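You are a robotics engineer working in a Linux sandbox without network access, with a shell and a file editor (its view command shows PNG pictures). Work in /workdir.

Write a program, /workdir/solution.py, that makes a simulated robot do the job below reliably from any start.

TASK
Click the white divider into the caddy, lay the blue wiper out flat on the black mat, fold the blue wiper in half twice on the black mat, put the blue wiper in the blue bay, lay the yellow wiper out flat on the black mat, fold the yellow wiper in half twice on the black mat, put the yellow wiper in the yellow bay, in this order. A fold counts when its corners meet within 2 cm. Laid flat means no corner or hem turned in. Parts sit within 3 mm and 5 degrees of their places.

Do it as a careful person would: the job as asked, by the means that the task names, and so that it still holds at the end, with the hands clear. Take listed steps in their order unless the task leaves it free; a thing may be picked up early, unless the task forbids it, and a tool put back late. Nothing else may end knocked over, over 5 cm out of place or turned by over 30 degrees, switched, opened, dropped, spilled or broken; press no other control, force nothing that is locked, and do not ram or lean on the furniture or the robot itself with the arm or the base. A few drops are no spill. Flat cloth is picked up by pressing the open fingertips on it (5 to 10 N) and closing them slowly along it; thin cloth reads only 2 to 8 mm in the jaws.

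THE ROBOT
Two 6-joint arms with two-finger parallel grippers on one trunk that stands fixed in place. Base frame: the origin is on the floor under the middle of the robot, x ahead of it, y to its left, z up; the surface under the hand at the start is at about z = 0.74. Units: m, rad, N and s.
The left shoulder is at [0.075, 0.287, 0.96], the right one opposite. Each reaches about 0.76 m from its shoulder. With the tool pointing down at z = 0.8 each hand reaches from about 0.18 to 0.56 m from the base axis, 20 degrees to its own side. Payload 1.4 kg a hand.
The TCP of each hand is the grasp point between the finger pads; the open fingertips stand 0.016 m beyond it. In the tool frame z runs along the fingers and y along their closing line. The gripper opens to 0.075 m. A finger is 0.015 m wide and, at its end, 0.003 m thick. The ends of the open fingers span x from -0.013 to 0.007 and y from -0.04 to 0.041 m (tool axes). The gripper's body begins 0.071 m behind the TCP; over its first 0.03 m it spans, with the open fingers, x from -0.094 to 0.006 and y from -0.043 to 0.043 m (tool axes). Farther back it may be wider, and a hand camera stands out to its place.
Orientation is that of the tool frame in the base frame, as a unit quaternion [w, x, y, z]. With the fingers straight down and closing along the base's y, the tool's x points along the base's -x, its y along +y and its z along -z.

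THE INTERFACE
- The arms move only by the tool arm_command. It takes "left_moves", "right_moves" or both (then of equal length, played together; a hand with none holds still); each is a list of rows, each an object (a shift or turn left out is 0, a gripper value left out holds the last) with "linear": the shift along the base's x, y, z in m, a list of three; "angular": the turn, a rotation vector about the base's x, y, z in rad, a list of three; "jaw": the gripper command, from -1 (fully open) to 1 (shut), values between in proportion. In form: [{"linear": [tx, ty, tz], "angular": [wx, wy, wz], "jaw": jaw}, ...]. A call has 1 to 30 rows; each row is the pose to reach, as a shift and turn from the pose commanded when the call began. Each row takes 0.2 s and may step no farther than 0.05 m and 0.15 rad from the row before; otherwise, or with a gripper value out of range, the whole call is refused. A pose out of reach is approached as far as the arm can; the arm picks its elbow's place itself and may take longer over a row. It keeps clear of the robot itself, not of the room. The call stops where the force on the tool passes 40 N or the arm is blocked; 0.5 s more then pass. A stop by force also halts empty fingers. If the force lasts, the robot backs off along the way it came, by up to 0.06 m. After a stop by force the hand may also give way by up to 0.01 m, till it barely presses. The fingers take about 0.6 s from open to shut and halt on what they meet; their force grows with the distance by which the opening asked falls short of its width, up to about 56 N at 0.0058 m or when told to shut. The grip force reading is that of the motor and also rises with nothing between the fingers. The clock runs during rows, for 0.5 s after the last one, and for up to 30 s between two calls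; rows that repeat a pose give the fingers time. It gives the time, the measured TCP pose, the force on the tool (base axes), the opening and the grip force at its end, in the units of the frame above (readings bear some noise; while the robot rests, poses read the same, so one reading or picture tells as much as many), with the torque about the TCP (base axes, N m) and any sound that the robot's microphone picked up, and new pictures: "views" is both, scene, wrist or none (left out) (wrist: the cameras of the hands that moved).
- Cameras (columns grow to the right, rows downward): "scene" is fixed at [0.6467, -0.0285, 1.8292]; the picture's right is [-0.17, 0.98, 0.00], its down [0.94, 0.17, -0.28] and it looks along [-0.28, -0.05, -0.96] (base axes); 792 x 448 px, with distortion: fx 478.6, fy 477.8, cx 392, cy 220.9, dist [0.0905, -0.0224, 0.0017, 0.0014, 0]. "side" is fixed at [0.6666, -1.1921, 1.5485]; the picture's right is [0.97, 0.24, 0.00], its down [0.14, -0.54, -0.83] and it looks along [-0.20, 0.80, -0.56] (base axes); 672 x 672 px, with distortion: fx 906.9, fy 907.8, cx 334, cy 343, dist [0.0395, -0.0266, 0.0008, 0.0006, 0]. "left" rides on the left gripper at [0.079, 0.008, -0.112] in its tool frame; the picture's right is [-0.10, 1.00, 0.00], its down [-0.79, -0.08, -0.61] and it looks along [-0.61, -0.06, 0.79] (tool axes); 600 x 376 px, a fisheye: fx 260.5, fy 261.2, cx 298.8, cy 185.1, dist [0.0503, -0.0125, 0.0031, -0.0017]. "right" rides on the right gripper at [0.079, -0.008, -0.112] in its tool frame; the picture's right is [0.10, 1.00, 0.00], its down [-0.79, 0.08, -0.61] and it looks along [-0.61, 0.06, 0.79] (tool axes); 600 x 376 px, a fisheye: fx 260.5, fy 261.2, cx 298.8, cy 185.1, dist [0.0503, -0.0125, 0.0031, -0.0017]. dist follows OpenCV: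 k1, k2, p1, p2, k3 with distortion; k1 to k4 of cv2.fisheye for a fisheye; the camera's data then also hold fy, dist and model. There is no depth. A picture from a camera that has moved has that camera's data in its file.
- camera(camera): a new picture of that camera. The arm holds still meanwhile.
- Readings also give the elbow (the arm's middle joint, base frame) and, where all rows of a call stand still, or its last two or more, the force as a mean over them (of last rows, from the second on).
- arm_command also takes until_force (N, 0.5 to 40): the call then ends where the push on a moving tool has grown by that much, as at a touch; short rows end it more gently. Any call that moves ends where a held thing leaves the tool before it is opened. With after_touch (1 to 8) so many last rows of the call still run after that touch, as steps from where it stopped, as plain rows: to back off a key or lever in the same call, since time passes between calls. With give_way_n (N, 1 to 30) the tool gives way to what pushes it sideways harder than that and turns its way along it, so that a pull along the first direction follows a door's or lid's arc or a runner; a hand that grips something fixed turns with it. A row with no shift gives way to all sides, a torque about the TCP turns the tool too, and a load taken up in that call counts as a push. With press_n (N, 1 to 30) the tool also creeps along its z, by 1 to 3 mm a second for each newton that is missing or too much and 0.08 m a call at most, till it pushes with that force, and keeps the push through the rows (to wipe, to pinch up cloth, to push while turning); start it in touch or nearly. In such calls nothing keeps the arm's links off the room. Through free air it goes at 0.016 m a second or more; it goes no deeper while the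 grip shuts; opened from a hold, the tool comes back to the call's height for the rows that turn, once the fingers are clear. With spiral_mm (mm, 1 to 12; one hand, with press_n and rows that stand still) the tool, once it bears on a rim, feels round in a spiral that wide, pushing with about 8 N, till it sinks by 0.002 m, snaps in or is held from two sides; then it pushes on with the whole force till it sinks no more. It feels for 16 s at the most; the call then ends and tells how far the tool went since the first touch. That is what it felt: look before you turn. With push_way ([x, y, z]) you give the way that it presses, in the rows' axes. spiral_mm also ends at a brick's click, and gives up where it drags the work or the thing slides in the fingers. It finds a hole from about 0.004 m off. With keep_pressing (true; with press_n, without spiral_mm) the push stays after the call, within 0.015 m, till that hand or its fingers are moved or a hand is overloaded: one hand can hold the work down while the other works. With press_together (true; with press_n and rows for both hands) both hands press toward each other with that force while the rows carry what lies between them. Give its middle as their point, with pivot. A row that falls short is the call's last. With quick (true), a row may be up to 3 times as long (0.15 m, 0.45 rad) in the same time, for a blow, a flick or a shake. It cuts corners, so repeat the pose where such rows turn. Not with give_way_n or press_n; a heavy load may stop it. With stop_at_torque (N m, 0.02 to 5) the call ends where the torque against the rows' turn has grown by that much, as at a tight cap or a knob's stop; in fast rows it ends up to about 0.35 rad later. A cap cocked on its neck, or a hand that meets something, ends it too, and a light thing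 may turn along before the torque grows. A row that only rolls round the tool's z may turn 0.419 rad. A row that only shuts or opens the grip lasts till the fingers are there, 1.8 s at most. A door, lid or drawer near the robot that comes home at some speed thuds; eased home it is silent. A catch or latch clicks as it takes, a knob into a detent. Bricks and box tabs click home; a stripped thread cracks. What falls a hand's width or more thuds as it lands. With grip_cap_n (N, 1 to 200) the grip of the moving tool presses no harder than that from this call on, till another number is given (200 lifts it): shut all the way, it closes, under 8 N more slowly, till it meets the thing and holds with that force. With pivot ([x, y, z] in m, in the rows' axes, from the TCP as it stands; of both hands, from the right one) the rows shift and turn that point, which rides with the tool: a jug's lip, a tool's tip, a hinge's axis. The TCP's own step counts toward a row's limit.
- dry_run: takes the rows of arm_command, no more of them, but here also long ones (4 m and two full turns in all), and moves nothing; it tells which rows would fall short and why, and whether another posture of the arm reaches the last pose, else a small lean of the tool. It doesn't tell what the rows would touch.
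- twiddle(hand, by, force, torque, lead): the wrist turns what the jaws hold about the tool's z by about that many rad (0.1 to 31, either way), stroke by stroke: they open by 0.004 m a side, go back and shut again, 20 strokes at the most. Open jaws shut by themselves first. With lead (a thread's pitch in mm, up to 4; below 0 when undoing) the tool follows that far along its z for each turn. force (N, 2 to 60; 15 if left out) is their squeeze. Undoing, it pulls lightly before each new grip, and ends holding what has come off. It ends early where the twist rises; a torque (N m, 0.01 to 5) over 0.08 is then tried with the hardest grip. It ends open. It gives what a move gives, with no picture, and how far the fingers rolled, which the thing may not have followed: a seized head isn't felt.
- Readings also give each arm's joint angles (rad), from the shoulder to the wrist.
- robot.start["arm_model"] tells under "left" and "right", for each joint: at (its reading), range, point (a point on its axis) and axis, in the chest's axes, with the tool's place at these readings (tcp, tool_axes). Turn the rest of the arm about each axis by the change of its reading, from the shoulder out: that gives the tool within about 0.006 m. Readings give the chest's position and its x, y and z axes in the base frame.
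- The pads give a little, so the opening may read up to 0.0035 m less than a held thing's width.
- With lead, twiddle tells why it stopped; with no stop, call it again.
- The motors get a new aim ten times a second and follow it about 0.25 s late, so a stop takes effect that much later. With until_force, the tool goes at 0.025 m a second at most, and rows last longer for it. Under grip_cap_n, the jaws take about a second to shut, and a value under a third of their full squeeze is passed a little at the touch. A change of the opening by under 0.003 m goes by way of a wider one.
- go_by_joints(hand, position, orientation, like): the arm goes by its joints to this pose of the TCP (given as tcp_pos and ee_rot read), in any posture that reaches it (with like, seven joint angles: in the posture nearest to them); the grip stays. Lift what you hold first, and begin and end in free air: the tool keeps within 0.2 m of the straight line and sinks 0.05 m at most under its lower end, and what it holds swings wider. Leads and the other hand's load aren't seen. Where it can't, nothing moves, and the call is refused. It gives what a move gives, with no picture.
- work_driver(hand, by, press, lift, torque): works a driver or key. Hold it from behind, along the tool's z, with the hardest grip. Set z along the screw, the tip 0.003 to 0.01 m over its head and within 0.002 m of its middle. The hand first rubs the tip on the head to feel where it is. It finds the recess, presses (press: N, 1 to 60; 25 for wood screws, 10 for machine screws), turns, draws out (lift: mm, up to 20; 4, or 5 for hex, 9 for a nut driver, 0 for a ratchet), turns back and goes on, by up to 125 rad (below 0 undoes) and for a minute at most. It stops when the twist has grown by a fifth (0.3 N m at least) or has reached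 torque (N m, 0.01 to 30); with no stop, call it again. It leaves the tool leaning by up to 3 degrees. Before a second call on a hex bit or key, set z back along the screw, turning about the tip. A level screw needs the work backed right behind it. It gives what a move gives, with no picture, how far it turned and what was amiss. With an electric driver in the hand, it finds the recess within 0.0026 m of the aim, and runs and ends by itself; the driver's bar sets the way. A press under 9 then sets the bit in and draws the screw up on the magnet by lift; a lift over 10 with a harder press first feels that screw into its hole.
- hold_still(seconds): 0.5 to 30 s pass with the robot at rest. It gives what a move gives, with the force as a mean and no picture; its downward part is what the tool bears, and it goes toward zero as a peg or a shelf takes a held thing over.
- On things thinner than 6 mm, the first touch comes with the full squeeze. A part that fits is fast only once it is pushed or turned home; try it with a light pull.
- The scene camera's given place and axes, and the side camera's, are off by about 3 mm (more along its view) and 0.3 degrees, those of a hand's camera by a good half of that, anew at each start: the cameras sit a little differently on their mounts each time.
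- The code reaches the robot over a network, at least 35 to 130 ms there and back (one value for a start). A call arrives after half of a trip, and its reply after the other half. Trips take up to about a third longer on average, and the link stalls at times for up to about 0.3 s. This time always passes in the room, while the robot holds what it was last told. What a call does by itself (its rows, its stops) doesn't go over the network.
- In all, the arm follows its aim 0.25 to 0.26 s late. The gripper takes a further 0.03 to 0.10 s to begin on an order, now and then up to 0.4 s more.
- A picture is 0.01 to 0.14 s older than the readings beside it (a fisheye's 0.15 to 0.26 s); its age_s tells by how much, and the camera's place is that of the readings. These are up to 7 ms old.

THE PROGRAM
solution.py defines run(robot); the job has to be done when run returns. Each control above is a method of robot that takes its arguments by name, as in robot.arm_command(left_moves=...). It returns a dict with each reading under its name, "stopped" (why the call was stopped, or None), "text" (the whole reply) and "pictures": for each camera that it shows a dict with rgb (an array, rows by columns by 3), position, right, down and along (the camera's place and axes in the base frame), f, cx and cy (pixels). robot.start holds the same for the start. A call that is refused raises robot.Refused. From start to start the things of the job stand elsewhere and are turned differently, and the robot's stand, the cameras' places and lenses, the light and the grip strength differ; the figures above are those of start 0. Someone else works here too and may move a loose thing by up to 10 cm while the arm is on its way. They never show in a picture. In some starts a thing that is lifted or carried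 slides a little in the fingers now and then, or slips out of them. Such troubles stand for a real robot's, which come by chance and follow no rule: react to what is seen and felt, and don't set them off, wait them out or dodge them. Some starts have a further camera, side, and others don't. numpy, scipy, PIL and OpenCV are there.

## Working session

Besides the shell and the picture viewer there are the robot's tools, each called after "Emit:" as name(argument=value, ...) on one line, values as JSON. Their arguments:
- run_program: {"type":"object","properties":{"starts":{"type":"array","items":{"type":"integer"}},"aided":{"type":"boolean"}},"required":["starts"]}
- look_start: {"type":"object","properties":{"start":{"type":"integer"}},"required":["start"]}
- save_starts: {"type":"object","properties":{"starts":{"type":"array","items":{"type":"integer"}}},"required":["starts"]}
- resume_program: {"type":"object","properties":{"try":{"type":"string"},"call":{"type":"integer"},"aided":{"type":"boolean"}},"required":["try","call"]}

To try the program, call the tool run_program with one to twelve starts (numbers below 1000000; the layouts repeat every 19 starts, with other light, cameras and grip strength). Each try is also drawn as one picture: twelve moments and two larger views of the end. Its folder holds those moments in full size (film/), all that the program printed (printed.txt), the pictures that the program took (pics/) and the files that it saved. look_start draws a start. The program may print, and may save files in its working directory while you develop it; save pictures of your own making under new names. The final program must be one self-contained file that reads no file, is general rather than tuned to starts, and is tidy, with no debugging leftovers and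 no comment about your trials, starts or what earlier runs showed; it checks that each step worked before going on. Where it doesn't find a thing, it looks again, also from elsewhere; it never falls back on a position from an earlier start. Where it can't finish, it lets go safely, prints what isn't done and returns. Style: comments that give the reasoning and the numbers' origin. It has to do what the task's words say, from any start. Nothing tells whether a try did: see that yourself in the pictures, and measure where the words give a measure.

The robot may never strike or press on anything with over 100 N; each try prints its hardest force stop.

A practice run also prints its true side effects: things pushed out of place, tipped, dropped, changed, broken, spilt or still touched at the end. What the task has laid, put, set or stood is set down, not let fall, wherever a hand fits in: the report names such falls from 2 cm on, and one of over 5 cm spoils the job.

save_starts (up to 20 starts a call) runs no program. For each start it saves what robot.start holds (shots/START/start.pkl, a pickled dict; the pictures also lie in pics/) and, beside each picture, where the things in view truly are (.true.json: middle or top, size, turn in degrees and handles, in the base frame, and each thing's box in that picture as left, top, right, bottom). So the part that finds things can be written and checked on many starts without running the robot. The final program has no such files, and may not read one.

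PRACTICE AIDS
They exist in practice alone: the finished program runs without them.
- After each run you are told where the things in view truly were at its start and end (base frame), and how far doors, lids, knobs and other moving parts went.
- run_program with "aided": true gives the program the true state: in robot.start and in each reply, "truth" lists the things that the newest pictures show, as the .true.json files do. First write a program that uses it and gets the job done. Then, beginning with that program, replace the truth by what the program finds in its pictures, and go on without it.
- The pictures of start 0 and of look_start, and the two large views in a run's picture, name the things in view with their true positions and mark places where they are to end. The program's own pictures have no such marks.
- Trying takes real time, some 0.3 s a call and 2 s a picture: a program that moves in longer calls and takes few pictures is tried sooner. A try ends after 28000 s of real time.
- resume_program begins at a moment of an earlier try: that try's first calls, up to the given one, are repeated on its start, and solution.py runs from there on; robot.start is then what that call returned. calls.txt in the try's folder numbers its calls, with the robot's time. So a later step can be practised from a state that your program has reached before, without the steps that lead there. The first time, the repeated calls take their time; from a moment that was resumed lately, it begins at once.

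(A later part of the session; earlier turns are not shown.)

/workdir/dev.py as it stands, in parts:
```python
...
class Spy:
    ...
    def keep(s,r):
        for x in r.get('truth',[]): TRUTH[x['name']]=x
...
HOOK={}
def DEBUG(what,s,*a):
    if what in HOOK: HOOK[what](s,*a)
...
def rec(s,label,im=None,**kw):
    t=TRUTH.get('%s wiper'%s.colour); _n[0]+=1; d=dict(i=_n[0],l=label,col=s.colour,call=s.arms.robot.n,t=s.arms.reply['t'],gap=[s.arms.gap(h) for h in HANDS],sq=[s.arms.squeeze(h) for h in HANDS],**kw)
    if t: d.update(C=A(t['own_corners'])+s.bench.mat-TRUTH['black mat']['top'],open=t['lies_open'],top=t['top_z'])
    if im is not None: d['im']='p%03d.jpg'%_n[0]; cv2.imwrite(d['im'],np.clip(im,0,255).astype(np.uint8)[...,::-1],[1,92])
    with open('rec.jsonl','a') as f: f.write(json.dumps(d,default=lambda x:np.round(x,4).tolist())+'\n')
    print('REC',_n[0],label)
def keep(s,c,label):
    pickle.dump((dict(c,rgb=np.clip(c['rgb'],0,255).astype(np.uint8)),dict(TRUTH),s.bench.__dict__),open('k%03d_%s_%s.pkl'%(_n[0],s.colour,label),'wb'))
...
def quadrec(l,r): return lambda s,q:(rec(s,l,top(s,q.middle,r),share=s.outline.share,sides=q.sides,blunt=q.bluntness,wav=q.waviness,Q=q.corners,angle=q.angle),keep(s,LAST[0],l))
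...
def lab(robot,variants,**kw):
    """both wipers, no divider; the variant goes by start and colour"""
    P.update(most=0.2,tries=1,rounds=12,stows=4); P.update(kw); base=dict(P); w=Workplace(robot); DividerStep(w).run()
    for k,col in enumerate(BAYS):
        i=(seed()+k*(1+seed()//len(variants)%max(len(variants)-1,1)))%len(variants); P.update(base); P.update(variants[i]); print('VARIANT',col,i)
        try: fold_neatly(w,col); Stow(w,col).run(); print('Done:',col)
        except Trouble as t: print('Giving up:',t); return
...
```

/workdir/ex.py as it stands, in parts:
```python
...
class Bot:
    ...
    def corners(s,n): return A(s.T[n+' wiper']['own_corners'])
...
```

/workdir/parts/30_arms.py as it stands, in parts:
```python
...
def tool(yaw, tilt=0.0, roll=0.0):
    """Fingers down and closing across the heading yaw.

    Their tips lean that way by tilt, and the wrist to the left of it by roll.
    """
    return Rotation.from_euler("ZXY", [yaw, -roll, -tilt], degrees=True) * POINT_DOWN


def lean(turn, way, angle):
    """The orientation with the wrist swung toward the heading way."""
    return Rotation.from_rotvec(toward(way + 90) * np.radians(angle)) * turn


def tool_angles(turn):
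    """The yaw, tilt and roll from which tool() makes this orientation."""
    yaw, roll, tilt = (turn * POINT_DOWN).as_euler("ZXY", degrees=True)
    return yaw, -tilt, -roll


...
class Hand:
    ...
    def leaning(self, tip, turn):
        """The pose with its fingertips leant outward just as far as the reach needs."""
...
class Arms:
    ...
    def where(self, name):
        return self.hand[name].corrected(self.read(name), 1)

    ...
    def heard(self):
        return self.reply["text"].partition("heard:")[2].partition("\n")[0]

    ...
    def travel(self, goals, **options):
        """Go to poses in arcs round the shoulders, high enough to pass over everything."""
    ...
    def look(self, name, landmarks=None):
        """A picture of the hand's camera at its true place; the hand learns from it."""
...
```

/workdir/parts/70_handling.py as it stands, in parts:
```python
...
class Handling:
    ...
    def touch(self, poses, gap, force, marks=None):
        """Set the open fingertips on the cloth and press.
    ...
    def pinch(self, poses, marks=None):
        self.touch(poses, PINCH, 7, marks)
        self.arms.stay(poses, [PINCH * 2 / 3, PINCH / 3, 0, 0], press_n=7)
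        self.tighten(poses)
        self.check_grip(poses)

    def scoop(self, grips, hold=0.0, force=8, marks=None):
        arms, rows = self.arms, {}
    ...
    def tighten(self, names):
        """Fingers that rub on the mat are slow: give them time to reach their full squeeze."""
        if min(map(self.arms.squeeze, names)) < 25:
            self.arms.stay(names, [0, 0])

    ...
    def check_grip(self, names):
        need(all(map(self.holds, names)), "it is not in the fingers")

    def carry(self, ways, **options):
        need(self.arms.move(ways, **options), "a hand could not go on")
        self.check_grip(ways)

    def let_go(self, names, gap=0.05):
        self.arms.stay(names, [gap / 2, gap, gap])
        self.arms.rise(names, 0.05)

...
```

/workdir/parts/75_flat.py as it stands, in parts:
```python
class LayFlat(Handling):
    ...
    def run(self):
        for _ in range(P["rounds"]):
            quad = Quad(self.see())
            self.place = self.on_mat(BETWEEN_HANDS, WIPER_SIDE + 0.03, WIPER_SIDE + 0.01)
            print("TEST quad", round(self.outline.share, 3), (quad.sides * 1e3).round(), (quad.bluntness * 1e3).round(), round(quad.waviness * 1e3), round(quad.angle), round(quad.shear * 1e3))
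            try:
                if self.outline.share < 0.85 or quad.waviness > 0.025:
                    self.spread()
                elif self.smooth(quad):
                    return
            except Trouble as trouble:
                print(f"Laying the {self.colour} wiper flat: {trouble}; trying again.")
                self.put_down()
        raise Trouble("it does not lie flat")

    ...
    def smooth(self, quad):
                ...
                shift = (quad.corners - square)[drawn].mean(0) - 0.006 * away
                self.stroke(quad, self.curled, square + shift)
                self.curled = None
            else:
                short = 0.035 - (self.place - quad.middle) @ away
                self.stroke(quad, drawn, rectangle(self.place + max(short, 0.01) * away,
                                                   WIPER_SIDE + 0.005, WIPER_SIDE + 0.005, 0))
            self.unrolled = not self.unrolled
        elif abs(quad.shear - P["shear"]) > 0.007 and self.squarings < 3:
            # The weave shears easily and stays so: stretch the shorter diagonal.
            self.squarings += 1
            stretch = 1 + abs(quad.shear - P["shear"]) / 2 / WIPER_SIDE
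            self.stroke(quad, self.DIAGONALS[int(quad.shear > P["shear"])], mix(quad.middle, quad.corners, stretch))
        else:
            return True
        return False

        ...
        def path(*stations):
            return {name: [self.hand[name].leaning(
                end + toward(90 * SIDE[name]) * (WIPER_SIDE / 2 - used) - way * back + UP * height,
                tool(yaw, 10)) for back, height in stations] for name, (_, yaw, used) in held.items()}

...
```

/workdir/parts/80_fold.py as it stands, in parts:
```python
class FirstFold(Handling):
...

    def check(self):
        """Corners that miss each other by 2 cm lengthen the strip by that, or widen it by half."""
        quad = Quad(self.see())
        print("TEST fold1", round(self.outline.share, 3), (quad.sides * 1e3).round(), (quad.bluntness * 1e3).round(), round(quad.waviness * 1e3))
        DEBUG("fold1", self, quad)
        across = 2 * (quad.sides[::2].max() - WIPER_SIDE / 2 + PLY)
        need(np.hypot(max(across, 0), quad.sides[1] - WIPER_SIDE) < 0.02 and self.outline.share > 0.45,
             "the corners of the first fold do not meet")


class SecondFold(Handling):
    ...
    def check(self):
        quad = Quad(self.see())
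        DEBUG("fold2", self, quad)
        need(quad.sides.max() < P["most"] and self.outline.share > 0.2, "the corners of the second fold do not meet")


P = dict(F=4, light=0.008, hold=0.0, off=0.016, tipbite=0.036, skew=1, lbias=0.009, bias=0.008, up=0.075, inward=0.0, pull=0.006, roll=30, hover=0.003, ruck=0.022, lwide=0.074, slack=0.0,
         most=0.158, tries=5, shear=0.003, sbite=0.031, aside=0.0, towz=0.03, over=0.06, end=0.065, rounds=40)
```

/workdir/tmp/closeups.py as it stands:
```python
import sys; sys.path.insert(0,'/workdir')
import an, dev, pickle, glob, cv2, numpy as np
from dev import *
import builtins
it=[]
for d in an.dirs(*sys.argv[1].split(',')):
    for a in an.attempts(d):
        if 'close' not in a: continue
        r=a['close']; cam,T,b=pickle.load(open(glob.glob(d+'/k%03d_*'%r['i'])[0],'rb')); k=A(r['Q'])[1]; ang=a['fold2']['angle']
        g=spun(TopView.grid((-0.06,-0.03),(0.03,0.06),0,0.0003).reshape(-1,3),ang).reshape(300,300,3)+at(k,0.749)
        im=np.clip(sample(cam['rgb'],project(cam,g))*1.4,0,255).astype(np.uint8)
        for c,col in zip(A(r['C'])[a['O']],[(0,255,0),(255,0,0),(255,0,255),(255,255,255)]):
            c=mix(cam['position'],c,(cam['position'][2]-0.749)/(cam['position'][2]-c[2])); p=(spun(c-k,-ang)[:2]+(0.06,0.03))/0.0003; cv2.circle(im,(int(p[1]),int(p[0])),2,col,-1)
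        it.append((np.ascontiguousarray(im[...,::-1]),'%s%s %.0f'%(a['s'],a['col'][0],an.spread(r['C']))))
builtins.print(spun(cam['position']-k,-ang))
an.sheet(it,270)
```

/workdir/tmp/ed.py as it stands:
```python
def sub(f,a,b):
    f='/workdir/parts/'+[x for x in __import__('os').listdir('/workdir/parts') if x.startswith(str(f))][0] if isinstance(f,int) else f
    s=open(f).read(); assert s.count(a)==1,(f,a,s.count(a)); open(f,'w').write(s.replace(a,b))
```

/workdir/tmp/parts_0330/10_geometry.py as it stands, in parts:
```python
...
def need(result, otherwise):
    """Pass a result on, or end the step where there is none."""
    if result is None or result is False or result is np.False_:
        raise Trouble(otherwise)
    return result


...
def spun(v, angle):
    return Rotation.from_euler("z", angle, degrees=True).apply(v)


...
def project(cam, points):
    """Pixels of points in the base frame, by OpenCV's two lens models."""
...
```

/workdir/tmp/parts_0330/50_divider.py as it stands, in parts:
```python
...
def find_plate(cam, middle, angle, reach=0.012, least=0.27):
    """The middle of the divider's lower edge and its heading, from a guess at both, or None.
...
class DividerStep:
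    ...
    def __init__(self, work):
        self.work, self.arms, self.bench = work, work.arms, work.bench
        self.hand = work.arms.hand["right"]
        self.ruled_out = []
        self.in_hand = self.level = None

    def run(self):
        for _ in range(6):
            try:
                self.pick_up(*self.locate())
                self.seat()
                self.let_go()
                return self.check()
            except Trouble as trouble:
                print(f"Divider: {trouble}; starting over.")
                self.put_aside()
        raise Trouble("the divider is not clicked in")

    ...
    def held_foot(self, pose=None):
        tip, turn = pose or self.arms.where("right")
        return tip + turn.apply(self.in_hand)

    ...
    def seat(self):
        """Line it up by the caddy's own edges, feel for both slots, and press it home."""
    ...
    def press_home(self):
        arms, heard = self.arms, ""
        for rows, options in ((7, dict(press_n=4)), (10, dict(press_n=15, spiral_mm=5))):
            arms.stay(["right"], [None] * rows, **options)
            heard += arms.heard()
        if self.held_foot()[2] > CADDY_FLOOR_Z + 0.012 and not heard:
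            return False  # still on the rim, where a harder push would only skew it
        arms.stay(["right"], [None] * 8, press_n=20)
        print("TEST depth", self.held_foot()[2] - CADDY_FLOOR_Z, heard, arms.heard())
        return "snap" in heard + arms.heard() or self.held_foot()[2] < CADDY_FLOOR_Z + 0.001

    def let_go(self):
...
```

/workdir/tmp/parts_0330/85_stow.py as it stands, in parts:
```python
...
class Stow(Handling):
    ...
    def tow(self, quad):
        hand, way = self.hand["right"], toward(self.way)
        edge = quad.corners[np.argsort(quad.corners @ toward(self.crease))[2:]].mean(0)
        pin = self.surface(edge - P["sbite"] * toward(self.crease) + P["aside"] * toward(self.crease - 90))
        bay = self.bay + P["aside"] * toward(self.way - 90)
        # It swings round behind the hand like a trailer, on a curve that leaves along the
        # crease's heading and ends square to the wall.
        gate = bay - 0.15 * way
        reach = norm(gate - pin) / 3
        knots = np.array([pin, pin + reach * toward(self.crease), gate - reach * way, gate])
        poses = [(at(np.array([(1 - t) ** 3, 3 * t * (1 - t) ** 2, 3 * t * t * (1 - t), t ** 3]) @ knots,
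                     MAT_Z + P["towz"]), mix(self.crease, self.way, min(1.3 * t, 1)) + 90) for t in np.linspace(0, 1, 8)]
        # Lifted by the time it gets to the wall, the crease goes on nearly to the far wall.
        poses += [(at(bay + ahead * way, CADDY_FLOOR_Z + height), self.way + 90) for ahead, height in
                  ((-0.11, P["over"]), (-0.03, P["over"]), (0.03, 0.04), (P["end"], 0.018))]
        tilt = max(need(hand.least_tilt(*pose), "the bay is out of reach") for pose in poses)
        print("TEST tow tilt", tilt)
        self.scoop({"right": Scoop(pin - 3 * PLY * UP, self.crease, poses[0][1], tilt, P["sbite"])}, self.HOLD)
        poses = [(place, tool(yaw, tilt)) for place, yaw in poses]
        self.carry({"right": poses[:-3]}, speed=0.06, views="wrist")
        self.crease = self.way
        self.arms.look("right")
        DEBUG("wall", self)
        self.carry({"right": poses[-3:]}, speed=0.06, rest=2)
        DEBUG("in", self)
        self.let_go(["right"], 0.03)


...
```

```bash
cd /workdir && cp -r parts tmp/parts_0420 && cd tmp && python3 - <<'E'
from ed import sub
sub(50,"""                self.seat()
                self.let_go()
                return self.check()
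""","""                self.seat()
                self.let_go()
                if not self.clicked:
                    self.check()
                return
""")
sub(50,"""        self.in_hand = self.level = None
""","""        self.in_hand = self.level = None
        self.clicked = False
""")
sub(50,"""        return "snap" in heard + arms.heard() or self.held_foot()[2] < CADDY_FLOOR_Z + 0.001
""","""        self.clicked = "snap" in heard + arms.heard()
        return self.clicked or self.held_foot()[2] < CADDY_FLOOR_Z + 0.001
""")
sub(50,"""    def check(self):
        cam = self.arms.look("right", self.bench.caddy_landmarks)
        angle = tool_angles(self.arms.where("right")[1])[0]
        foot, angle = need(find_plate(cam, self.bench.caddy, angle), "it is not in its slots")
""","""    def check(self):
        \"\"\"Where it went down without a click to be heard, the hand's camera has to tell.\"\"\"
        cam = self.arms.look("right", self.bench.caddy_landmarks)
        angle = tool_angles(self.arms.where("right")[1])[0]
        foot, angle = need(find_plate(cam, self.bench.caddy, angle, least=0.15),
                           "it is not in its slots")
""")
sub(75,"""                if self.outline.share < 0.85 or quad.waviness > 0.025:
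""","""                # A stroke would iron a large dog-ear in for good; hanging, it falls open.
                if (self.outline.share < 0.85 or quad.waviness > 0.025
                        or quad.bluntness.max() > 0.05):
""")
sub(75,"""> 0.007 and self.squarings < 3:""","""> 0.004 and self.squarings < 2:""")
sub(75,"""stretch = 1 + abs(quad.shear - P["shear"]) / 2 / WIPER_SIDE""","""stretch = 1 + (abs(quad.shear - P["shear"]) + P["spring"]) / 2 / WIPER_SIDE""")
sub(70,"""        self.touch(poses, PINCH, 7, marks)
""","""        self.touch(poses, PINCH, 7, marks)
        DEBUG("pinching", self, poses)
""")
sub(70,"""        self.tighten(poses)
        self.check_grip(poses)
""","""        self.tighten(poses)
        DEBUG("pinched", self, poses)
        self.check_grip(poses)
""")
sub(80,"""light=0.008, hold=0.0, off=0.016, tipbite=0.036, skew=1, lbias=0.009, bias=0.008,""","""light=0.012, hold=0.0, off=0.032, tipbite=0.046, skew=-1, lbias=0.0, bias=0.001, spring=0.012, sroll=0,
         arc=((-0.11, 0.06), (-0.03, 0.06), (0.03, 0.04), (0.065, 0.018)),""")
sub(80,"shear=0.003","shear=0.001")
sub(85,"""        poses += [(at(bay + ahead * way, CADDY_FLOOR_Z + height), self.way + 90) for ahead, height in
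                  ((-0.11, P["over"]), (-0.03, P["over"]), (0.03, 0.04), (P["end"], 0.018))]
""","""        poses += [(at(bay + ahead * way, CADDY_FLOOR_Z + height), self.way + 90) for ahead, height in P["arc"]]
""")
sub(85,"""        poses = [(place, tool(yaw, tilt)) for place, yaw in poses]
        self.carry({"right": poses[:-3]}, speed=0.06, views="wrist")
""","""        poses = [(place, lean(tool(yaw, tilt), yaw - 90, P["sroll"] * (i < len(poses) - 1))) for i, (place, yaw) in enumerate(poses)]
        self.carry({"right": poses[:9]}, speed=0.06, views="wrist")
""")
sub(85,"poses[-3:]","poses[9:]")
E
cd .. && cat >> dev.py <<'E'
def _pinch(l):
    def f(s,poses):
        if isinstance(s,FirstFold):
            for h in HANDS: c=s.arms.look(h); rec(s,l+'_'+h[0],c['rgb'][40:300,120:480]*1.3,tip=c['hand'][0]); l=='pinching' and keep(s,c,l+h[0])
    return f
def closeup(s,q):
    quadrec('fold2',0.12)(s,q); a=s.arms; k=q.corners[1]
    a.travel({'right':s.hand['right'].leaning(at(k+spun([0.025,0.055,0],q.angle),MAT_Z+0.035),tool(q.angle+100,38))},gap=OPEN,views='wrist'); c=a.look('right'); x,y=np.clip(project(c,k),70,[530,300]).astype(int)
    rec(s,'close',cv2.resize(c['rgb'][y-70:y+70,x-70:x+70]*1.3,None,fx=2,fy=2),Q=q.corners); keep(s,c,'close')
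HOOK.update(pinching=_pinch('pinching'),fold2=closeup)
E
cat > solution.py <<'E'
import sys; sys.path.insert(0,'/workdir')
from dev import *
@guard
def run(robot):
    high=((-0.11,0.145),(-0.075,0.135),(-0.04,0.115),(0.015,0.08),(0.052,0.035),(0.062,0.018))
    mid=((-0.11,0.11),(-0.03,0.11),(0.025,0.08),(0.055,0.04),(0.065,0.018))
    lab(robot,[dict(arc=high),dict(arc=mid,bias=0.003,lbias=0.002,spring=0.022),dict(arc=mid,sroll=25,bias=-0.001,lbias=-0.002,spring=0.022),dict(arc=mid,sbite=0.023,F=7)],rounds=16,stows=5)
E
python3 -c "import dev"
```

```text
(no output)
```

Emit:
run_program(starts=[148,149,150,151,152,153,154,155,156,157,158,159], aided=true)

```text
start 148: the program ran to its end; ended at 711 s after 233 calls; force stops 0; side effects: none; picture: runs/242_start148/film.png
truly, at the start (base frame, m): white divider middle [0.467, -0.18, 0.771], turned 1.0 degrees; blue wiper middle [0.324, 0.369, 0.762], its own corners [[0.258, 0.447, 0.741], [0.296, 0.369, 0.741], [0.311, 0.278, 0.741], [0.401, 0.44, 0.743]], 28% lying open; black mat top [0.47, 0.06, 0.743], turned -90.0 degrees; blue bay top [0.356, -0.31, 0.744], turned -90.0 degrees; yellow wiper middle [0.583, 0.338, 0.759], its own corners [[0.56, 0.401, 0.741], [0.643, 0.337, 0.741], [0.662, 0.262, 0.744], [0.449, 0.335, 0.741]], 33% lying open; yellow bay top [0.544, -0.31, 0.744], turned -90.0 degrees; wiper caddy middle [0.45, -0.31, 0.758], turned -90.0 degrees
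truly, at the end (base frame, m): white divider middle [0.45, -0.31, 0.775], turned -90.0 degrees; blue wiper middle [0.375, -0.304, 0.749], its own corners [[0.447, -0.248, 0.767], [0.446, -0.248, 0.756], [0.448, -0.256, 0.755], [0.445, -0.248, 0.768]], 25% lying open; black mat top [0.47, 0.06, 0.743], turned -90.0 degrees; blue bay top [0.356, -0.31, 0.744], turned -90.0 degrees; yellow wiper middle [0.551, -0.31, 0.749], its own corners [[0.598, -0.221, 0.769], [0.617, -0.25, 0.753], [0.618, -0.246, 0.745], [0.616, -0.247, 0.747]], 27% lying open; yellow bay top [0.544, -0.31, 0.744], turned -90.0 degrees

start 149: the program ran to its end; ended at 833 s after 281 calls; force stops 1, the hardest at 46 N; side effects: none; picture: runs/242_start149/film.png
truly, at the start (base frame, m): white divider middle [0.431, -0.219, 0.771], turned 173.0 degrees; blue wiper middle [0.395, 0.321, 0.76], its own corners [[0.341, 0.409, 0.741], [0.361, 0.308, 0.741], [0.394, 0.225, 0.741], [0.461, 0.392, 0.743]], 31% lying open; black mat top [0.52, 0.01, 0.743], turned -90.0 degrees; blue bay top [0.406, -0.36, 0.744], turned -90.0 degrees; yellow wiper middle [0.65, 0.353, 0.756], its own corners [[0.616, 0.405, 0.741], [0.701, 0.343, 0.741], [0.724, 0.242, 0.741], [0.527, 0.358, 0.741]], 36% lying open; yellow bay top [0.594, -0.36, 0.744], turned -90.0 degrees; wiper caddy middle [0.5, -0.36, 0.758], turned -90.0 degrees
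truly, at the end (base frame, m): white divider middle [0.5, -0.36, 0.775], turned 90.0 degrees; blue wiper middle [0.416, -0.357, 0.749], its own corners [[0.484, -0.284, 0.746], [0.484, -0.284, 0.745], [0.49, -0.296, 0.748], [0.464, -0.312, 0.753]], 26% lying open; black mat top [0.52, 0.01, 0.743], turned -90.0 degrees; blue bay top [0.406, -0.36, 0.744], turned -90.0 degrees; yellow wiper middle [0.403, -0.025, 0.744], its own corners [[0.263, 0.123, 0.739], [0.535, 0.099, 0.763], [0.542, -0.172, 0.75], [0.259, -0.163, 0.732]], 99% lying open; yellow bay top [0.594, -0.36, 0.744], turned -90.0 degrees; wiper caddy middle [0.5, -0.36, 0.758], turned -90.0 degrees

start 150: the program ran to its end; ended at 666 s after 217 calls; force stops 0; side effects: none; picture: runs/242_start150/film.png
truly, at the start (base frame, m): white divider middle [0.452, -0.275, 0.771], turned -2.0 degrees; blue wiper middle [0.337, 0.274, 0.761], its own corners [[0.282, 0.363, 0.744], [0.301, 0.276, 0.741], [0.338, 0.164, 0.741], [0.394, 0.344, 0.741]], 28% lying open; black mat top [0.47, -0.04, 0.743], turned -90.0 degrees; blue bay top [0.356, -0.41, 0.744], turned -90.0 degrees; yellow wiper middle [0.576, 0.238, 0.759], its own corners [[0.556, 0.306, 0.741], [0.645, 0.237, 0.741], [0.648, 0.158, 0.747], [0.471, 0.238, 0.743]], 32% lying open; yellow bay top [0.544, -0.41, 0.744], turned -90.0 degrees; wiper caddy middle [0.45, -0.41, 0.758], turned -90.0 degrees
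truly, at the end (base frame, m): white divider middle [0.45, -0.41, 0.775], turned -90.0 degrees; blue wiper middle [0.364, -0.394, 0.75], its own corners [[0.416, -0.321, 0.78], [0.422, -0.325, 0.745], [0.429, -0.337, 0.745], [0.426, -0.333, 0.76]], 27% lying open; black mat top [0.47, -0.04, 0.743], turned -90.0 degrees; blue bay top [0.356, -0.41, 0.744], turned -90.0 degrees; yellow wiper middle [0.534, -0.389, 0.751], its own corners [[0.554, -0.317, 0.792], [0.597, -0.329, 0.746], [0.602, -0.331, 0.745], [0.577, -0.324, 0.772]], 26% lying open; yellow bay top [0.544, -0.41, 0.744], turned -90.0 degrees; wiper caddy middle [0.45, -0.41, 0.758], turned -90.0 degrees

start 151: the program ran to its end; ended at 321 s after 101 calls; force stops 0; side effects: none; picture: runs/242_start151/film.png
truly, at the start (base frame, m): white divider middle [0.493, -0.229, 0.771], turned 6.0 degrees; blue wiper middle [0.366, 0.348, 0.76], its own corners [[0.303, 0.423, 0.741], [0.339, 0.343, 0.741], [0.39, 0.238, 0.741], [0.406, 0.426, 0.742]], 29% lying open; black mat top [0.52, 0.01, 0.743], turned -90.0 degrees; blue bay top [0.406, -0.36, 0.744], turned -90.0 degrees; yellow wiper middle [0.626, 0.246, 0.76], its own corners [[0.622, 0.319, 0.741], [0.69, 0.246, 0.743], [0.684, 0.135, 0.746], [0.54, 0.278, 0.741]], 32% lying open; yellow bay top [0.594, -0.36, 0.744], turned -90.0 degrees; wiper caddy middle [0.5, -0.36, 0.758], turned -90.0 degrees
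truly, at the end (base frame, m): white divider middle [0.5, -0.36, 0.775], turned -90.0 degrees; blue wiper middle [0.436, -0.047, 0.758], its own corners [[0.471, 0.062, 0.756], [0.443, 0.05, 0.744], [0.46, -0.093, 0.744], [0.472, -0.164, 0.746]], 39% lying open; black mat top [0.52, 0.01, 0.743], turned -90.0 degrees; blue bay top [0.406, -0.36, 0.744], turned -90.0 degrees; yellow wiper middle [0.625, 0.244, 0.759], its own corners [[0.622, 0.319, 0.741], [0.69, 0.246, 0.743], [0.676, 0.127, 0.744], [0.535, 0.258, 0.742]], 32% lying open; yellow bay top [0.594, -0.36, 0.744], turned -90.0 degrees; wiper caddy middle [0.5, -0.36, 0.758], turned -90.0 degrees

start 152: the program ran to its end; ended at 787 s after 249 calls; force stops 0; side effects: none; picture: runs/242_start152/film.png
truly, at the start (base frame, m): white divider middle [0.473, -0.329, 0.771], turned -3.0 degrees; blue wiper middle [0.311, 0.233, 0.759], its own corners [[0.251, 0.325, 0.741], [0.273, 0.221, 0.741], [0.31, 0.146, 0.741], [0.39, 0.306, 0.743]], 31% lying open; black mat top [0.47, -0.09, 0.743], turned -90.0 degrees; blue bay top [0.356, -0.46, 0.744], turned -90.0 degrees; yellow wiper middle [0.608, 0.206, 0.757], its own corners [[0.574, 0.253, 0.741], [0.655, 0.202, 0.741], [0.692, 0.13, 0.741], [0.486, 0.208, 0.741]], 33% lying open; yellow bay top [0.544, -0.46, 0.744], turned -90.0 degrees; wiper caddy middle [0.45, -0.46, 0.758], turned -90.0 degrees
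truly, at the end (base frame, m): white divider middle [0.45, -0.46, 0.775], turned -90.0 degrees; blue wiper middle [0.361, -0.459, 0.749], its own corners [[0.431, -0.399, 0.755], [0.426, -0.397, 0.753], [0.409, -0.371, 0.761], [0.425, -0.388, 0.745]], 28% lying open; black mat top [0.47, -0.09, 0.743], turned -90.0 degrees; blue bay top [0.356, -0.46, 0.744], turned -90.0 degrees; yellow wiper middle [0.54, -0.452, 0.749], its own corners [[0.59, -0.371, 0.77], [0.601, -0.388, 0.764], [0.605, -0.386, 0.745], [0.601, -0.384, 0.746]], 26% lying open; yellow bay top [0.544, -0.46, 0.744], turned -90.0 degrees; wiper caddy middle [0.45, -0.46, 0.758], turned -90.0 degrees; folded blue t-shirt middle [0.452, 0.801, 0.769], turned -89.0 degrees

start 153: the program ran to its end; ended at 794 s after 250 calls; force stops 0; side effects: none; picture: runs/242_start153/film.png
truly, at the start (base frame, m): white divider middle [0.438, -0.227, 0.771], turned 1.0 degrees; blue wiper middle [0.395, 0.321, 0.76], its own corners [[0.341, 0.409, 0.741], [0.361, 0.308, 0.741], [0.394, 0.225, 0.741], [0.461, 0.392, 0.743]], 31% lying open; black mat top [0.52, 0.01, 0.743], turned -90.0 degrees; blue bay top [0.406, -0.36, 0.744], turned -90.0 degrees; yellow wiper middle [0.654, 0.312, 0.756], its own corners [[0.636, 0.361, 0.741], [0.703, 0.306, 0.741], [0.707, 0.198, 0.75], [0.52, 0.35, 0.741]], 36% lying open; yellow bay top [0.594, -0.36, 0.744], turned -90.0 degrees
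truly, at the end (base frame, m): white divider middle [0.5, -0.36, 0.775], turned -90.0 degrees; blue wiper middle [0.419, -0.371, 0.749], its own corners [[0.497, -0.324, 0.761], [0.494, -0.314, 0.758], [0.486, -0.305, 0.749], [0.489, -0.309, 0.749]], 27% lying open; black mat top [0.52, 0.01, 0.743], turned -90.0 degrees; blue bay top [0.406, -0.36, 0.744], turned -90.0 degrees; yellow wiper middle [0.587, -0.357, 0.748], its own corners [[0.66, -0.302, 0.755], [0.66, -0.291, 0.745], [0.644, -0.271, 0.751], [0.656, -0.3, 0.753]], 27% lying open; yellow bay top [0.594, -0.36, 0.744], turned -90.0 degrees

start 154: the program ran to its end; ended at 663 s after 219 calls; force stops 0; side effects: none; picture: runs/242_start154/film.png
truly, at the start (base frame, m): white divider middle [0.424, -0.333, 0.771], turned 2.0 degrees; blue wiper middle [0.321, 0.248, 0.762], its own corners [[0.276, 0.338, 0.741], [0.282, 0.236, 0.741], [0.331, 0.142, 0.741], [0.39, 0.315, 0.743]], 30% lying open; black mat top [0.47, -0.09, 0.743], turned -90.0 degrees; blue bay top [0.356, -0.46, 0.744], turned -90.0 degrees; yellow wiper middle [0.576, 0.195, 0.758], its own corners [[0.566, 0.26, 0.741], [0.625, 0.181, 0.741], [0.621, 0.081, 0.744], [0.458, 0.233, 0.741]], 33% lying open; yellow bay top [0.544, -0.46, 0.744], turned -90.0 degrees; wiper caddy middle [0.45, -0.46, 0.758], turned -90.0 degrees
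truly, at the end (base frame, m): white divider middle [0.45, -0.46, 0.775], turned -90.0 degrees; blue wiper middle [0.359, -0.445, 0.75], its own corners [[0.421, -0.371, 0.767], [0.419, -0.377, 0.745], [0.425, -0.385, 0.745], [0.428, -0.389, 0.748]], 27% lying open; black mat top [0.47, -0.09, 0.743], turned -90.0 degrees; blue bay top [0.356, -0.46, 0.744], turned -90.0 degrees; yellow wiper middle [0.539, -0.466, 0.749], its own corners [[0.583, -0.373, 0.745], [0.603, -0.402, 0.747], [0.609, -0.404, 0.745], [0.606, -0.403, 0.747]], 26% lying open; yellow bay top [0.544, -0.46, 0.744], turned -90.0 degrees; wiper caddy middle [0.45, -0.46, 0.758], turned -90.0 degrees; folded blue t-shirt middle [0.452, 0.801, 0.769], turned -89.0 degrees

start 155: the program ran to its end; ended at 441 s after 135 calls; force stops 4, the hardest at 52 N; side effects: none; picture: runs/242_start155/film.png
truly, at the start (base frame, m): white divider middle [0.37, -0.37, 0.771], turned 0.0 degrees; blue wiper middle [0.247, 0.204, 0.76], its own corners [[0.194, 0.272, 0.741], [0.202, 0.175, 0.741], [0.285, 0.087, 0.741], [0.32, 0.271, 0.743]], 30% lying open; black mat top [0.42, -0.14, 0.743], turned -90.0 degrees; blue bay top [0.306, -0.51, 0.744], turned -90.0 degrees; yellow wiper middle [0.544, 0.17, 0.757], its own corners [[0.505, 0.233, 0.741], [0.6, 0.185, 0.741], [0.614, 0.068, 0.748], [0.411, 0.177, 0.741]], 36% lying open; yellow bay top [0.494, -0.51, 0.744], turned -90.0 degrees; wiper caddy middle [0.4, -0.51, 0.758], turned -90.0 degrees
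truly, at the end (base frame, m): white divider middle [0.4, -0.51, 0.775], turned -90.0 degrees; blue wiper middle [0.43, -0.141, 0.744], its own corners [[0.285, 0.003, 0.744], [0.287, -0.281, 0.744], [0.571, -0.283, 0.744], [0.557, -0.013, 0.764]], 98% lying open; black mat top [0.42, -0.14, 0.743], turned -90.0 degrees; blue bay top [0.306, -0.51, 0.744], turned -90.0 degrees; yellow wiper middle [0.544, 0.17, 0.757], its own corners [[0.505, 0.233, 0.741], [0.6, 0.185, 0.741], [0.614, 0.068, 0.748], [0.411, 0.177, 0.741]], 36% lying open; yellow bay top [0.494, -0.51, 0.744], turned -90.0 degrees; wiper caddy middle [0.4, -0.51, 0.758], turned -90.0 degrees

start 156: the program ran to its end; ended at 408 s after 133 calls; force stops 1, the hardest at 46 N; side effects: none; picture: runs/242_start156/film.png
truly, at the start (base frame, m): white divider middle [0.428, -0.382, 0.771], turned -3.0 degrees; blue wiper middle [0.319, 0.212, 0.76], its own corners [[0.259, 0.302, 0.741], [0.279, 0.21, 0.741], [0.308, 0.121, 0.741], [0.396, 0.278, 0.743]], 29% lying open; black mat top [0.47, -0.14, 0.743], turned -90.0 degrees; blue bay top [0.356, -0.51, 0.744], turned -90.0 degrees; yellow wiper middle [0.588, 0.162, 0.758], its own corners [[0.612, 0.222, 0.743], [0.636, 0.136, 0.741], [0.6, 0.046, 0.745], [0.488, 0.24, 0.741]], 32% lying open; yellow bay top [0.544, -0.51, 0.744], turned -90.0 degrees; wiper caddy middle [0.45, -0.51, 0.758], turned -90.0 degrees
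truly, at the end (base frame, m): white divider middle [0.45, -0.51, 0.775], turned -90.0 degrees; blue wiper middle [0.404, -0.132, 0.745], its own corners [[0.246, -0.003, 0.744], [0.278, -0.285, 0.744], [0.561, -0.262, 0.744], [0.516, 0.007, 0.761]], 99% lying open; black mat top [0.47, -0.14, 0.743], turned -90.0 degrees; blue bay top [0.356, -0.51, 0.744], turned -90.0 degrees; yellow wiper middle [0.588, 0.161, 0.758], its own corners [[0.612, 0.222, 0.743], [0.636, 0.136, 0.741], [0.6, 0.046, 0.745], [0.488, 0.24, 0.741]], 32% lying open; yellow bay top [0.544, -0.51, 0.744], turned -90.0 degrees; wiper caddy middle [0.45, -0.51, 0.758], turned -90.0 degrees

start 157: the program ran to its end; ended at 970 s after 306 calls; force stops 0; side effects: none; picture: runs/242_start157/film.png
truly, at the start (base frame, m): white divider middle [0.347, -0.28, 0.771], turned 1.0 degrees; blue wiper middle [0.259, 0.297, 0.759], its own corners [[0.196, 0.389, 0.741], [0.236, 0.291, 0.741], [0.297, 0.195, 0.741], [0.31, 0.388, 0.743]], 31% lying open; black mat top [0.42, -0.04, 0.743], turned -90.0 degrees; blue bay top [0.306, -0.41, 0.744], turned -90.0 degrees; yellow wiper middle [0.544, 0.201, 0.758], its own corners [[0.528, 0.255, 0.746], [0.593, 0.209, 0.741], [0.62, 0.108, 0.745], [0.427, 0.216, 0.741]], 33% lying open; yellow bay top [0.494, -0.41, 0.744], turned -90.0 degrees; wiper caddy middle [0.4, -0.41, 0.758], turned -90.0 degrees
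truly, at the end (base frame, m): white divider middle [0.4, -0.41, 0.775], turned -90.0 degrees; blue wiper middle [0.321, -0.401, 0.75], its own corners [[0.397, -0.348, 0.769], [0.381, -0.356, 0.754], [0.39, -0.346, 0.748], [0.395, -0.369, 0.759]], 26% lying open; black mat top [0.42, -0.04, 0.743], turned -90.0 degrees; blue bay top [0.306, -0.41, 0.744], turned -90.0 degrees; yellow wiper middle [0.512, -0.419, 0.749], its own corners [[0.568, -0.338, 0.75], [0.577, -0.357, 0.765], [0.55, -0.332, 0.745], [0.567, -0.339, 0.745]], 26% lying open; yellow bay top [0.494, -0.41, 0.744], turned -90.0 degrees; wiper caddy middle [0.4, -0.41, 0.758], turned -90.0 degrees; folded blue t-shirt middle [0.402, 0.851, 0.769], turned -89.0 degrees; folded blue t-shirt middle [0.41, 0.842, 0.749], turned -91.0 degrees

start 158: the program ran to its end; ended at 788 s after 255 calls; force stops 0; side effects: none; picture: runs/242_start158/film.png
truly, at the start (base frame, m): white divider middle [0.374, -0.18, 0.771], turned 0.0 degrees; blue wiper middle [0.258, 0.406, 0.758], its own corners [[0.194, 0.498, 0.741], [0.236, 0.398, 0.741], [0.264, 0.302, 0.741], [0.332, 0.482, 0.743]], 32% lying open; black mat top [0.42, 0.06, 0.743], turned -90.0 degrees; blue bay top [0.306, -0.31, 0.744], turned -90.0 degrees; yellow wiper middle [0.522, 0.423, 0.757], its own corners [[0.493, 0.494, 0.741], [0.582, 0.436, 0.741], [0.597, 0.344, 0.741], [0.404, 0.427, 0.741]], 34% lying open; yellow bay top [0.494, -0.31, 0.744], turned -90.0 degrees; wiper caddy middle [0.4, -0.31, 0.758], turned -90.0 degrees
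truly, at the end (base frame, m): white divider middle [0.402, -0.32, 0.775], turned -88.0 degrees; blue wiper middle [0.311, -0.309, 0.749], its own corners [[0.36, -0.232, 0.776], [0.374, -0.241, 0.745], [0.378, -0.249, 0.747], [0.376, -0.247, 0.752]], 27% lying open; black mat top [0.42, 0.06, 0.743], turned -90.0 degrees; blue bay top [0.308, -0.323, 0.744], turned -88.0 degrees; yellow wiper middle [0.503, 0.013, 0.749], its own corners [[0.588, 0.051, 0.756], [0.583, 0.054, 0.75], [0.569, 0.086, 0.744], [0.586, 0.054, 0.752]], 27% lying open; yellow bay top [0.496, -0.318, 0.744], turned -88.0 degrees; wiper caddy middle [0.402, -0.32, 0.758], turned -88.0 degrees

start 159: the program ran to its end; ended at 714 s after 229 calls; force stops 0; side effects: none; picture: runs/242_start159/film.png
truly, at the start (base frame, m): white divider middle [0.396, -0.275, 0.771], turned 0.0 degrees; blue wiper middle [0.325, 0.29, 0.763], its own corners [[0.246, 0.356, 0.741], [0.298, 0.286, 0.741], [0.316, 0.213, 0.741], [0.419, 0.348, 0.744]], 26% lying open; black mat top [0.47, -0.04, 0.743], turned -90.0 degrees; blue bay top [0.356, -0.41, 0.744], turned -90.0 degrees; yellow wiper middle [0.635, 0.287, 0.757], its own corners [[0.626, 0.358, 0.741], [0.681, 0.268, 0.741], [0.664, 0.173, 0.745], [0.512, 0.341, 0.741]], 35% lying open; yellow bay top [0.544, -0.41, 0.744], turned -90.0 degrees; wiper caddy middle [0.45, -0.41, 0.758], turned -90.0 degrees
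truly, at the end (base frame, m): white divider middle [0.45, -0.41, 0.775], turned -90.0 degrees; blue wiper middle [0.345, -0.404, 0.751], its own corners [[0.412, -0.327, 0.747], [0.395, -0.322, 0.748], [0.395, -0.327, 0.746], [0.418, -0.354, 0.746]], 26% lying open; black mat top [0.47, -0.04, 0.743], turned -90.0 degrees; blue bay top [0.356, -0.41, 0.744], turned -90.0 degrees; yellow wiper middle [0.549, -0.406, 0.748], its own corners [[0.625, -0.355, 0.754], [0.618, -0.338, 0.745], [0.606, -0.321, 0.747], [0.619, -0.351, 0.751]], 28% lying open; yellow bay top [0.544, -0.41, 0.744], turned -90.0 degrees; wiper caddy middle [0.45, -0.41, 0.758], turned -90.0 degrees
```

```bash
cd /workdir && python3 an.py notes+table+flats 242; python3 tmp/closeups.py 242
```

```text
04:43:40
148 done 2 sees [7, 7] Laying blue : it is not in fingers
149 done 1 sees [13, 16] Laying blue : it is not in fingers x3; Laying yellow : it is not in fingers x2; Giving up: it does not lie flat
150 done 2 sees [5, 6] 
151 done 0 sees [9, 0] Folding blue : it has been moved; Giving up: its corners do not meet
152 done 2 sees [6, 9] 
153 done 2 sees [10, 5] 
154 done 2 sees [6, 7] 
155 done 0 sees [16, 0] Laying blue : a hand was blocked x2; Laying blue : it is not in fingers; Giving up: it does not lie flat
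156 done 0 sees [16, 0] Divider: it has slid in fingers; Laying blue : a hand could not go on; Laying blue : a hand could not get there x7; Laying blue : a hand was blocked x2; Giving up: it does not lie flat
157 done 2 sees [13, 8] 
158 done 1 sees [9, 5] Putting yellow : it is not in fingers x4; Giving up: it is not inside its bay
159 done 2 sees [6, 6] Putting blue : it is not in fingers; Laying yellow : it is not in fingers
start shear | fold1 d far,near lat far,near | same turned | G before,ruck,taut xlooks eL eR | end UF UN LN (lat) spread top | stowed
0 148b@85   2|  0   2   0  -2| -2   0  -2   0|  0   2   0 x2   4  -2| -2 -14  -5 (  2   6  10) =15 21| 14  16
0 150y@176 -3| -3   3  -2  -3| -2   2  -1  -4|  6  10  14 x2  -4  -4|-18 -26 -19 ( -9 -18 -13) =31 22| 35  69
0 152b@85   4|  3   5  -3  -1|  2   4  -5   0|  3  13  19 x1   4   2|  0 -10  22 ( -5  -1  21) =39 26| 39  36
0 153y@212  5|  4   6  -3  -3|  4   5  -3  -2|  0  10  16 x1  -6  -4| -1 -11  18 ( -5  -5  18) =37 25| 40  35
0 159y@189  3|  0   3  -3   0|  0   2  -3   1|  2  12  17 x2   4   1| -1 -10  20 ( -5  -3  19) =38 22| 39  40
1 149b@128-16|-13   0   9  -4|-13  -2   8  -2| 12  11  12 x1   4  13|-12  -8  -1 ( 11  -4   3) =18 16| 18  35
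1 153b@123  1|  3   0   1  -2|  2  -1   0  -2| -3  -1   6 x1   5   7|  6  -4  16 (  2  -2  10) =23 19| 24  25
1 154y@178 -7| -6  -1   0  -2| -6  -1   1  -2|  5  13  24 x2  10   2|-31 -36 -29 (-23 -26 -19) =44 27| 45  40
1 157b@139-17|-15 -13   5   9|-16 -12   7  16|  3   7  11 x2  15  -6|-18 -25 -16 (  7  24   4) =35 28| 28  26
2 148y@197-13| -5  -2   1  -4| -5  -3   0  -1|  2  14  18 x1   9  -2|-28 -35 -31 (-19 -21 -16) =41 20| 41  40
2 150b@71  -2| -2  -1   1  -1| -3  -3   1   0|  0   4   6 x1   0  -4|-15 -24 -21 ( -2  -1   2) =24 23| 27  41
2 154b@76 -12| -6  -3   1  -2| -6  -6   0   2| -1   7  13 x1   6  -1|-15 -17 -12 ( -3   5  10) =18 22| 22  27
2 157y@263 -3| -9 -12   2  19|-10 -14  -1  20| -4  -1  -4 x3  -1   5|-15 -11 -15 ( -2  10  -6) =23 27| 18  42
2 158b@101 -8|  2   0   0  -5|  1   0   1  -5| -1   2   9 x2   4  -1|-15 -30 -24 ( -6  -8  -7) =31 22| 30  38
3 151b@87  -1|  1   7   2  -5|  1   6   2  -4
3 152y@211 -2| -2   0  -2  -4| -3  -2  -2  -2|  2   5  11 x1  -5   1|-17 -23 -22 ( -3 -10  -8) =26 20| 27  33
3 158y@196  7|  2   6  -5   1|  2   6  -5   1|  4  12  18 x1   0   0| -2 -12  20 ( -2   0  23) =40 19| 40  39  41  43
3 159b@76   0| -9  -6   0  20|-12  -5  -2  21|  6   7  13 x1  14  10|-13   3   7 (  3  28  20) =30 26| 25  25  24  39
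148: (27)T!(25)T(38)H(k16 b17 w11 s-6)30(k1 b16 w3 s-6)21(k-1 b18 w4 s-5)20(k-3 b18 w3 s5) // (32)T(56)H(k13 b21 w6 s1)21(k2 b19 w2 s-2)30(k-1 b20 w3 s-3)20(k0 b20 w4 s14)31(k1 b18 w4 s-9) // 
149: (30)T!(30)T!(30)T!(29)T(49)H(k15 b30 w10 s-21)30(k5 b28 w4 s-12)21(k2 b28 w4 s-10)30(k2 b30 w3 s-9)30(k3 b24 w5 s-9)21(k-2 b28 w4 s-9)20(k5 b26 w6 s13)31(k2 b30 w4 s-9) // (35)T(75)H(k11 b44 w7 s-10)21(k3 b44 w2 s-7)30(k-1 b45 w2 s-5)30(k-2 b45 w3 s-5)30(k-1 b46 w3 s-7)30(k5 b46 w4 s-8)30(k5 b46 w4 s-8)H!(k29 b48 w8 s-13)H!(k51 b48 w9 s-17)H(k56 b46 w12 s-10)21(k4 b45 w3 s-2)30(k0 b46 w3 s-1)30(k0 b48 w3 s-2)30(k0 b46 w3 s-4)30
150: (27)H(k11 b63 w12 s-13)H(k7 b41 w6 s-7)21(k0 b17 w4 s-5)30(k-2 b17 w4 s-3) // (30)T(52)H(78)H(k16 b19 w7 s-7)30(k3 b17 w2 s-4)21(k1 b17 w3 s0) // 
151: (29)T(55)H(k20 b22 w11 s-16)30(k3 b26 w6 s-13)21(k3 b26 w3 s-8)30(k0 b28 w3 s-8)21(k4 b24 w7 s-12)20(k9 b22 w9 s2) // 
152: (30)T(25)H(56)H(k18 b17 w14 s15)21(k1 b17 w3 s4)30(k0 b17 w4 s3) // (31)T(67)H(70)H(k118 b22 w60 s-41)H(82)H(k36 b32 w21 s-33)30(k16 b19 w9 s-12)21(k4 b17 w4 s-2)21(k2 b18 w3 s-1) // 
153: (30)T(33)S(31)H(64)H(k44 b25 w34 s-5)H(k35 b20 w28 s-6)S(82)H(k5 b17 w3 s3)21(k3 b19 w3 s4)30(k1 b20 w4 s2) // (35)T(59)H(k9 b19 w5 s13)21(k4 b18 w3 s5)30(k2 b18 w2 s4) // 
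154: (29)H(k26 b17 w8 s-25)30(k6 b16 w6 s-15)21(k0 b15 w4 s-9)20(k1 b15 w4 s10)31(k4 b17 w4 s-12) // (32)T(61)H(k17 b17 w9 s-9)21(k2 b18 w2 s-2)30(k-1 b17 w3 s-3)20(k3 b17 w4 s16)31(k1 b18 w4 s-4) // 
155: (30)T(40)H(82)H(k29 b15 w26 s-6)H(k21 b25 w18 s-10)30(k6 b47 w8 s-6)21(k4 b39 w6 s-5)30(k4 b42 w5 s-6)30(k6 b45 w7 s-6)30!(k6 b43 w7 s-6)30(k4 b45 w6 s-4)30!(k3 b45 w6 s-4)30(k3 b46 w6 s-6)H!(k14 b42 w6 s-10)H(k23 b22 w16 s-4)30(k7 b30 w8 s-7)21
156: (29)H!(28)T(41)H(k17 b34 w7 s-15)30(k3 b41 w5 s-13)21(k-1 b45 w5 s-6)30(k0 b43 w4 s-10)30(k1 b45 w3 s-8)30!(k0 b46 w4 s-8)30!(k0 b46 w4 s-8)30!(k0 b46 w5 s-8)30!(k0 b46 w4 s-8)30!(k0 b46 w4 s-8)30!(k0 b46 w5 s-8)30!(k0 b46 w4 s-8)30!(k0 b46 w4 s-8)30!
157: (31)T(33)H(70)H(81)H(81)H(k28 b56 w22 s-21)H(k12 b30 w9 s-3)30(k5 b30 w7 s-5)21(k-1 b32 w5 s-1)21(k0 b31 w5 s-3)21(k0 b32 w5 s-4)21(k1 b32 w4 s-3)30(k0 b27 w6 s-2) // (31)T(40)H(42)S(40)H(74)H(k21 b20 w12 s1)30(k9 b22 w9 s-1)21(k3 b18 w5 s-1) // 
158: (31)T(37)H(74)H(k31 b30 w29 s-12)H(k15 b17 w11 s-16)30(k2 b17 w5 s-6)21(k2 b18 w4 s-4)20(k1 b17 w4 s12)31(k1 b17 w5 s-9) // (33)T(70)H(k12 b15 w5 s11)21(k6 b15 w3 s4)30(k3 b16 w3 s4) // 
159: (25)T(41)H(k13 b26 w9 s-6)30(k7 b24 w7 s-1)21(k2 b18 w4 s-5)20(k0 b19 w5 s0) // (33)T!(33)T(59)H(k15 b17 w6 s9)21(k5 b17 w3 s3)30(k3 b19 w2 s4) // 
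[ 0.0435 -0.0888  0.082 ]
```

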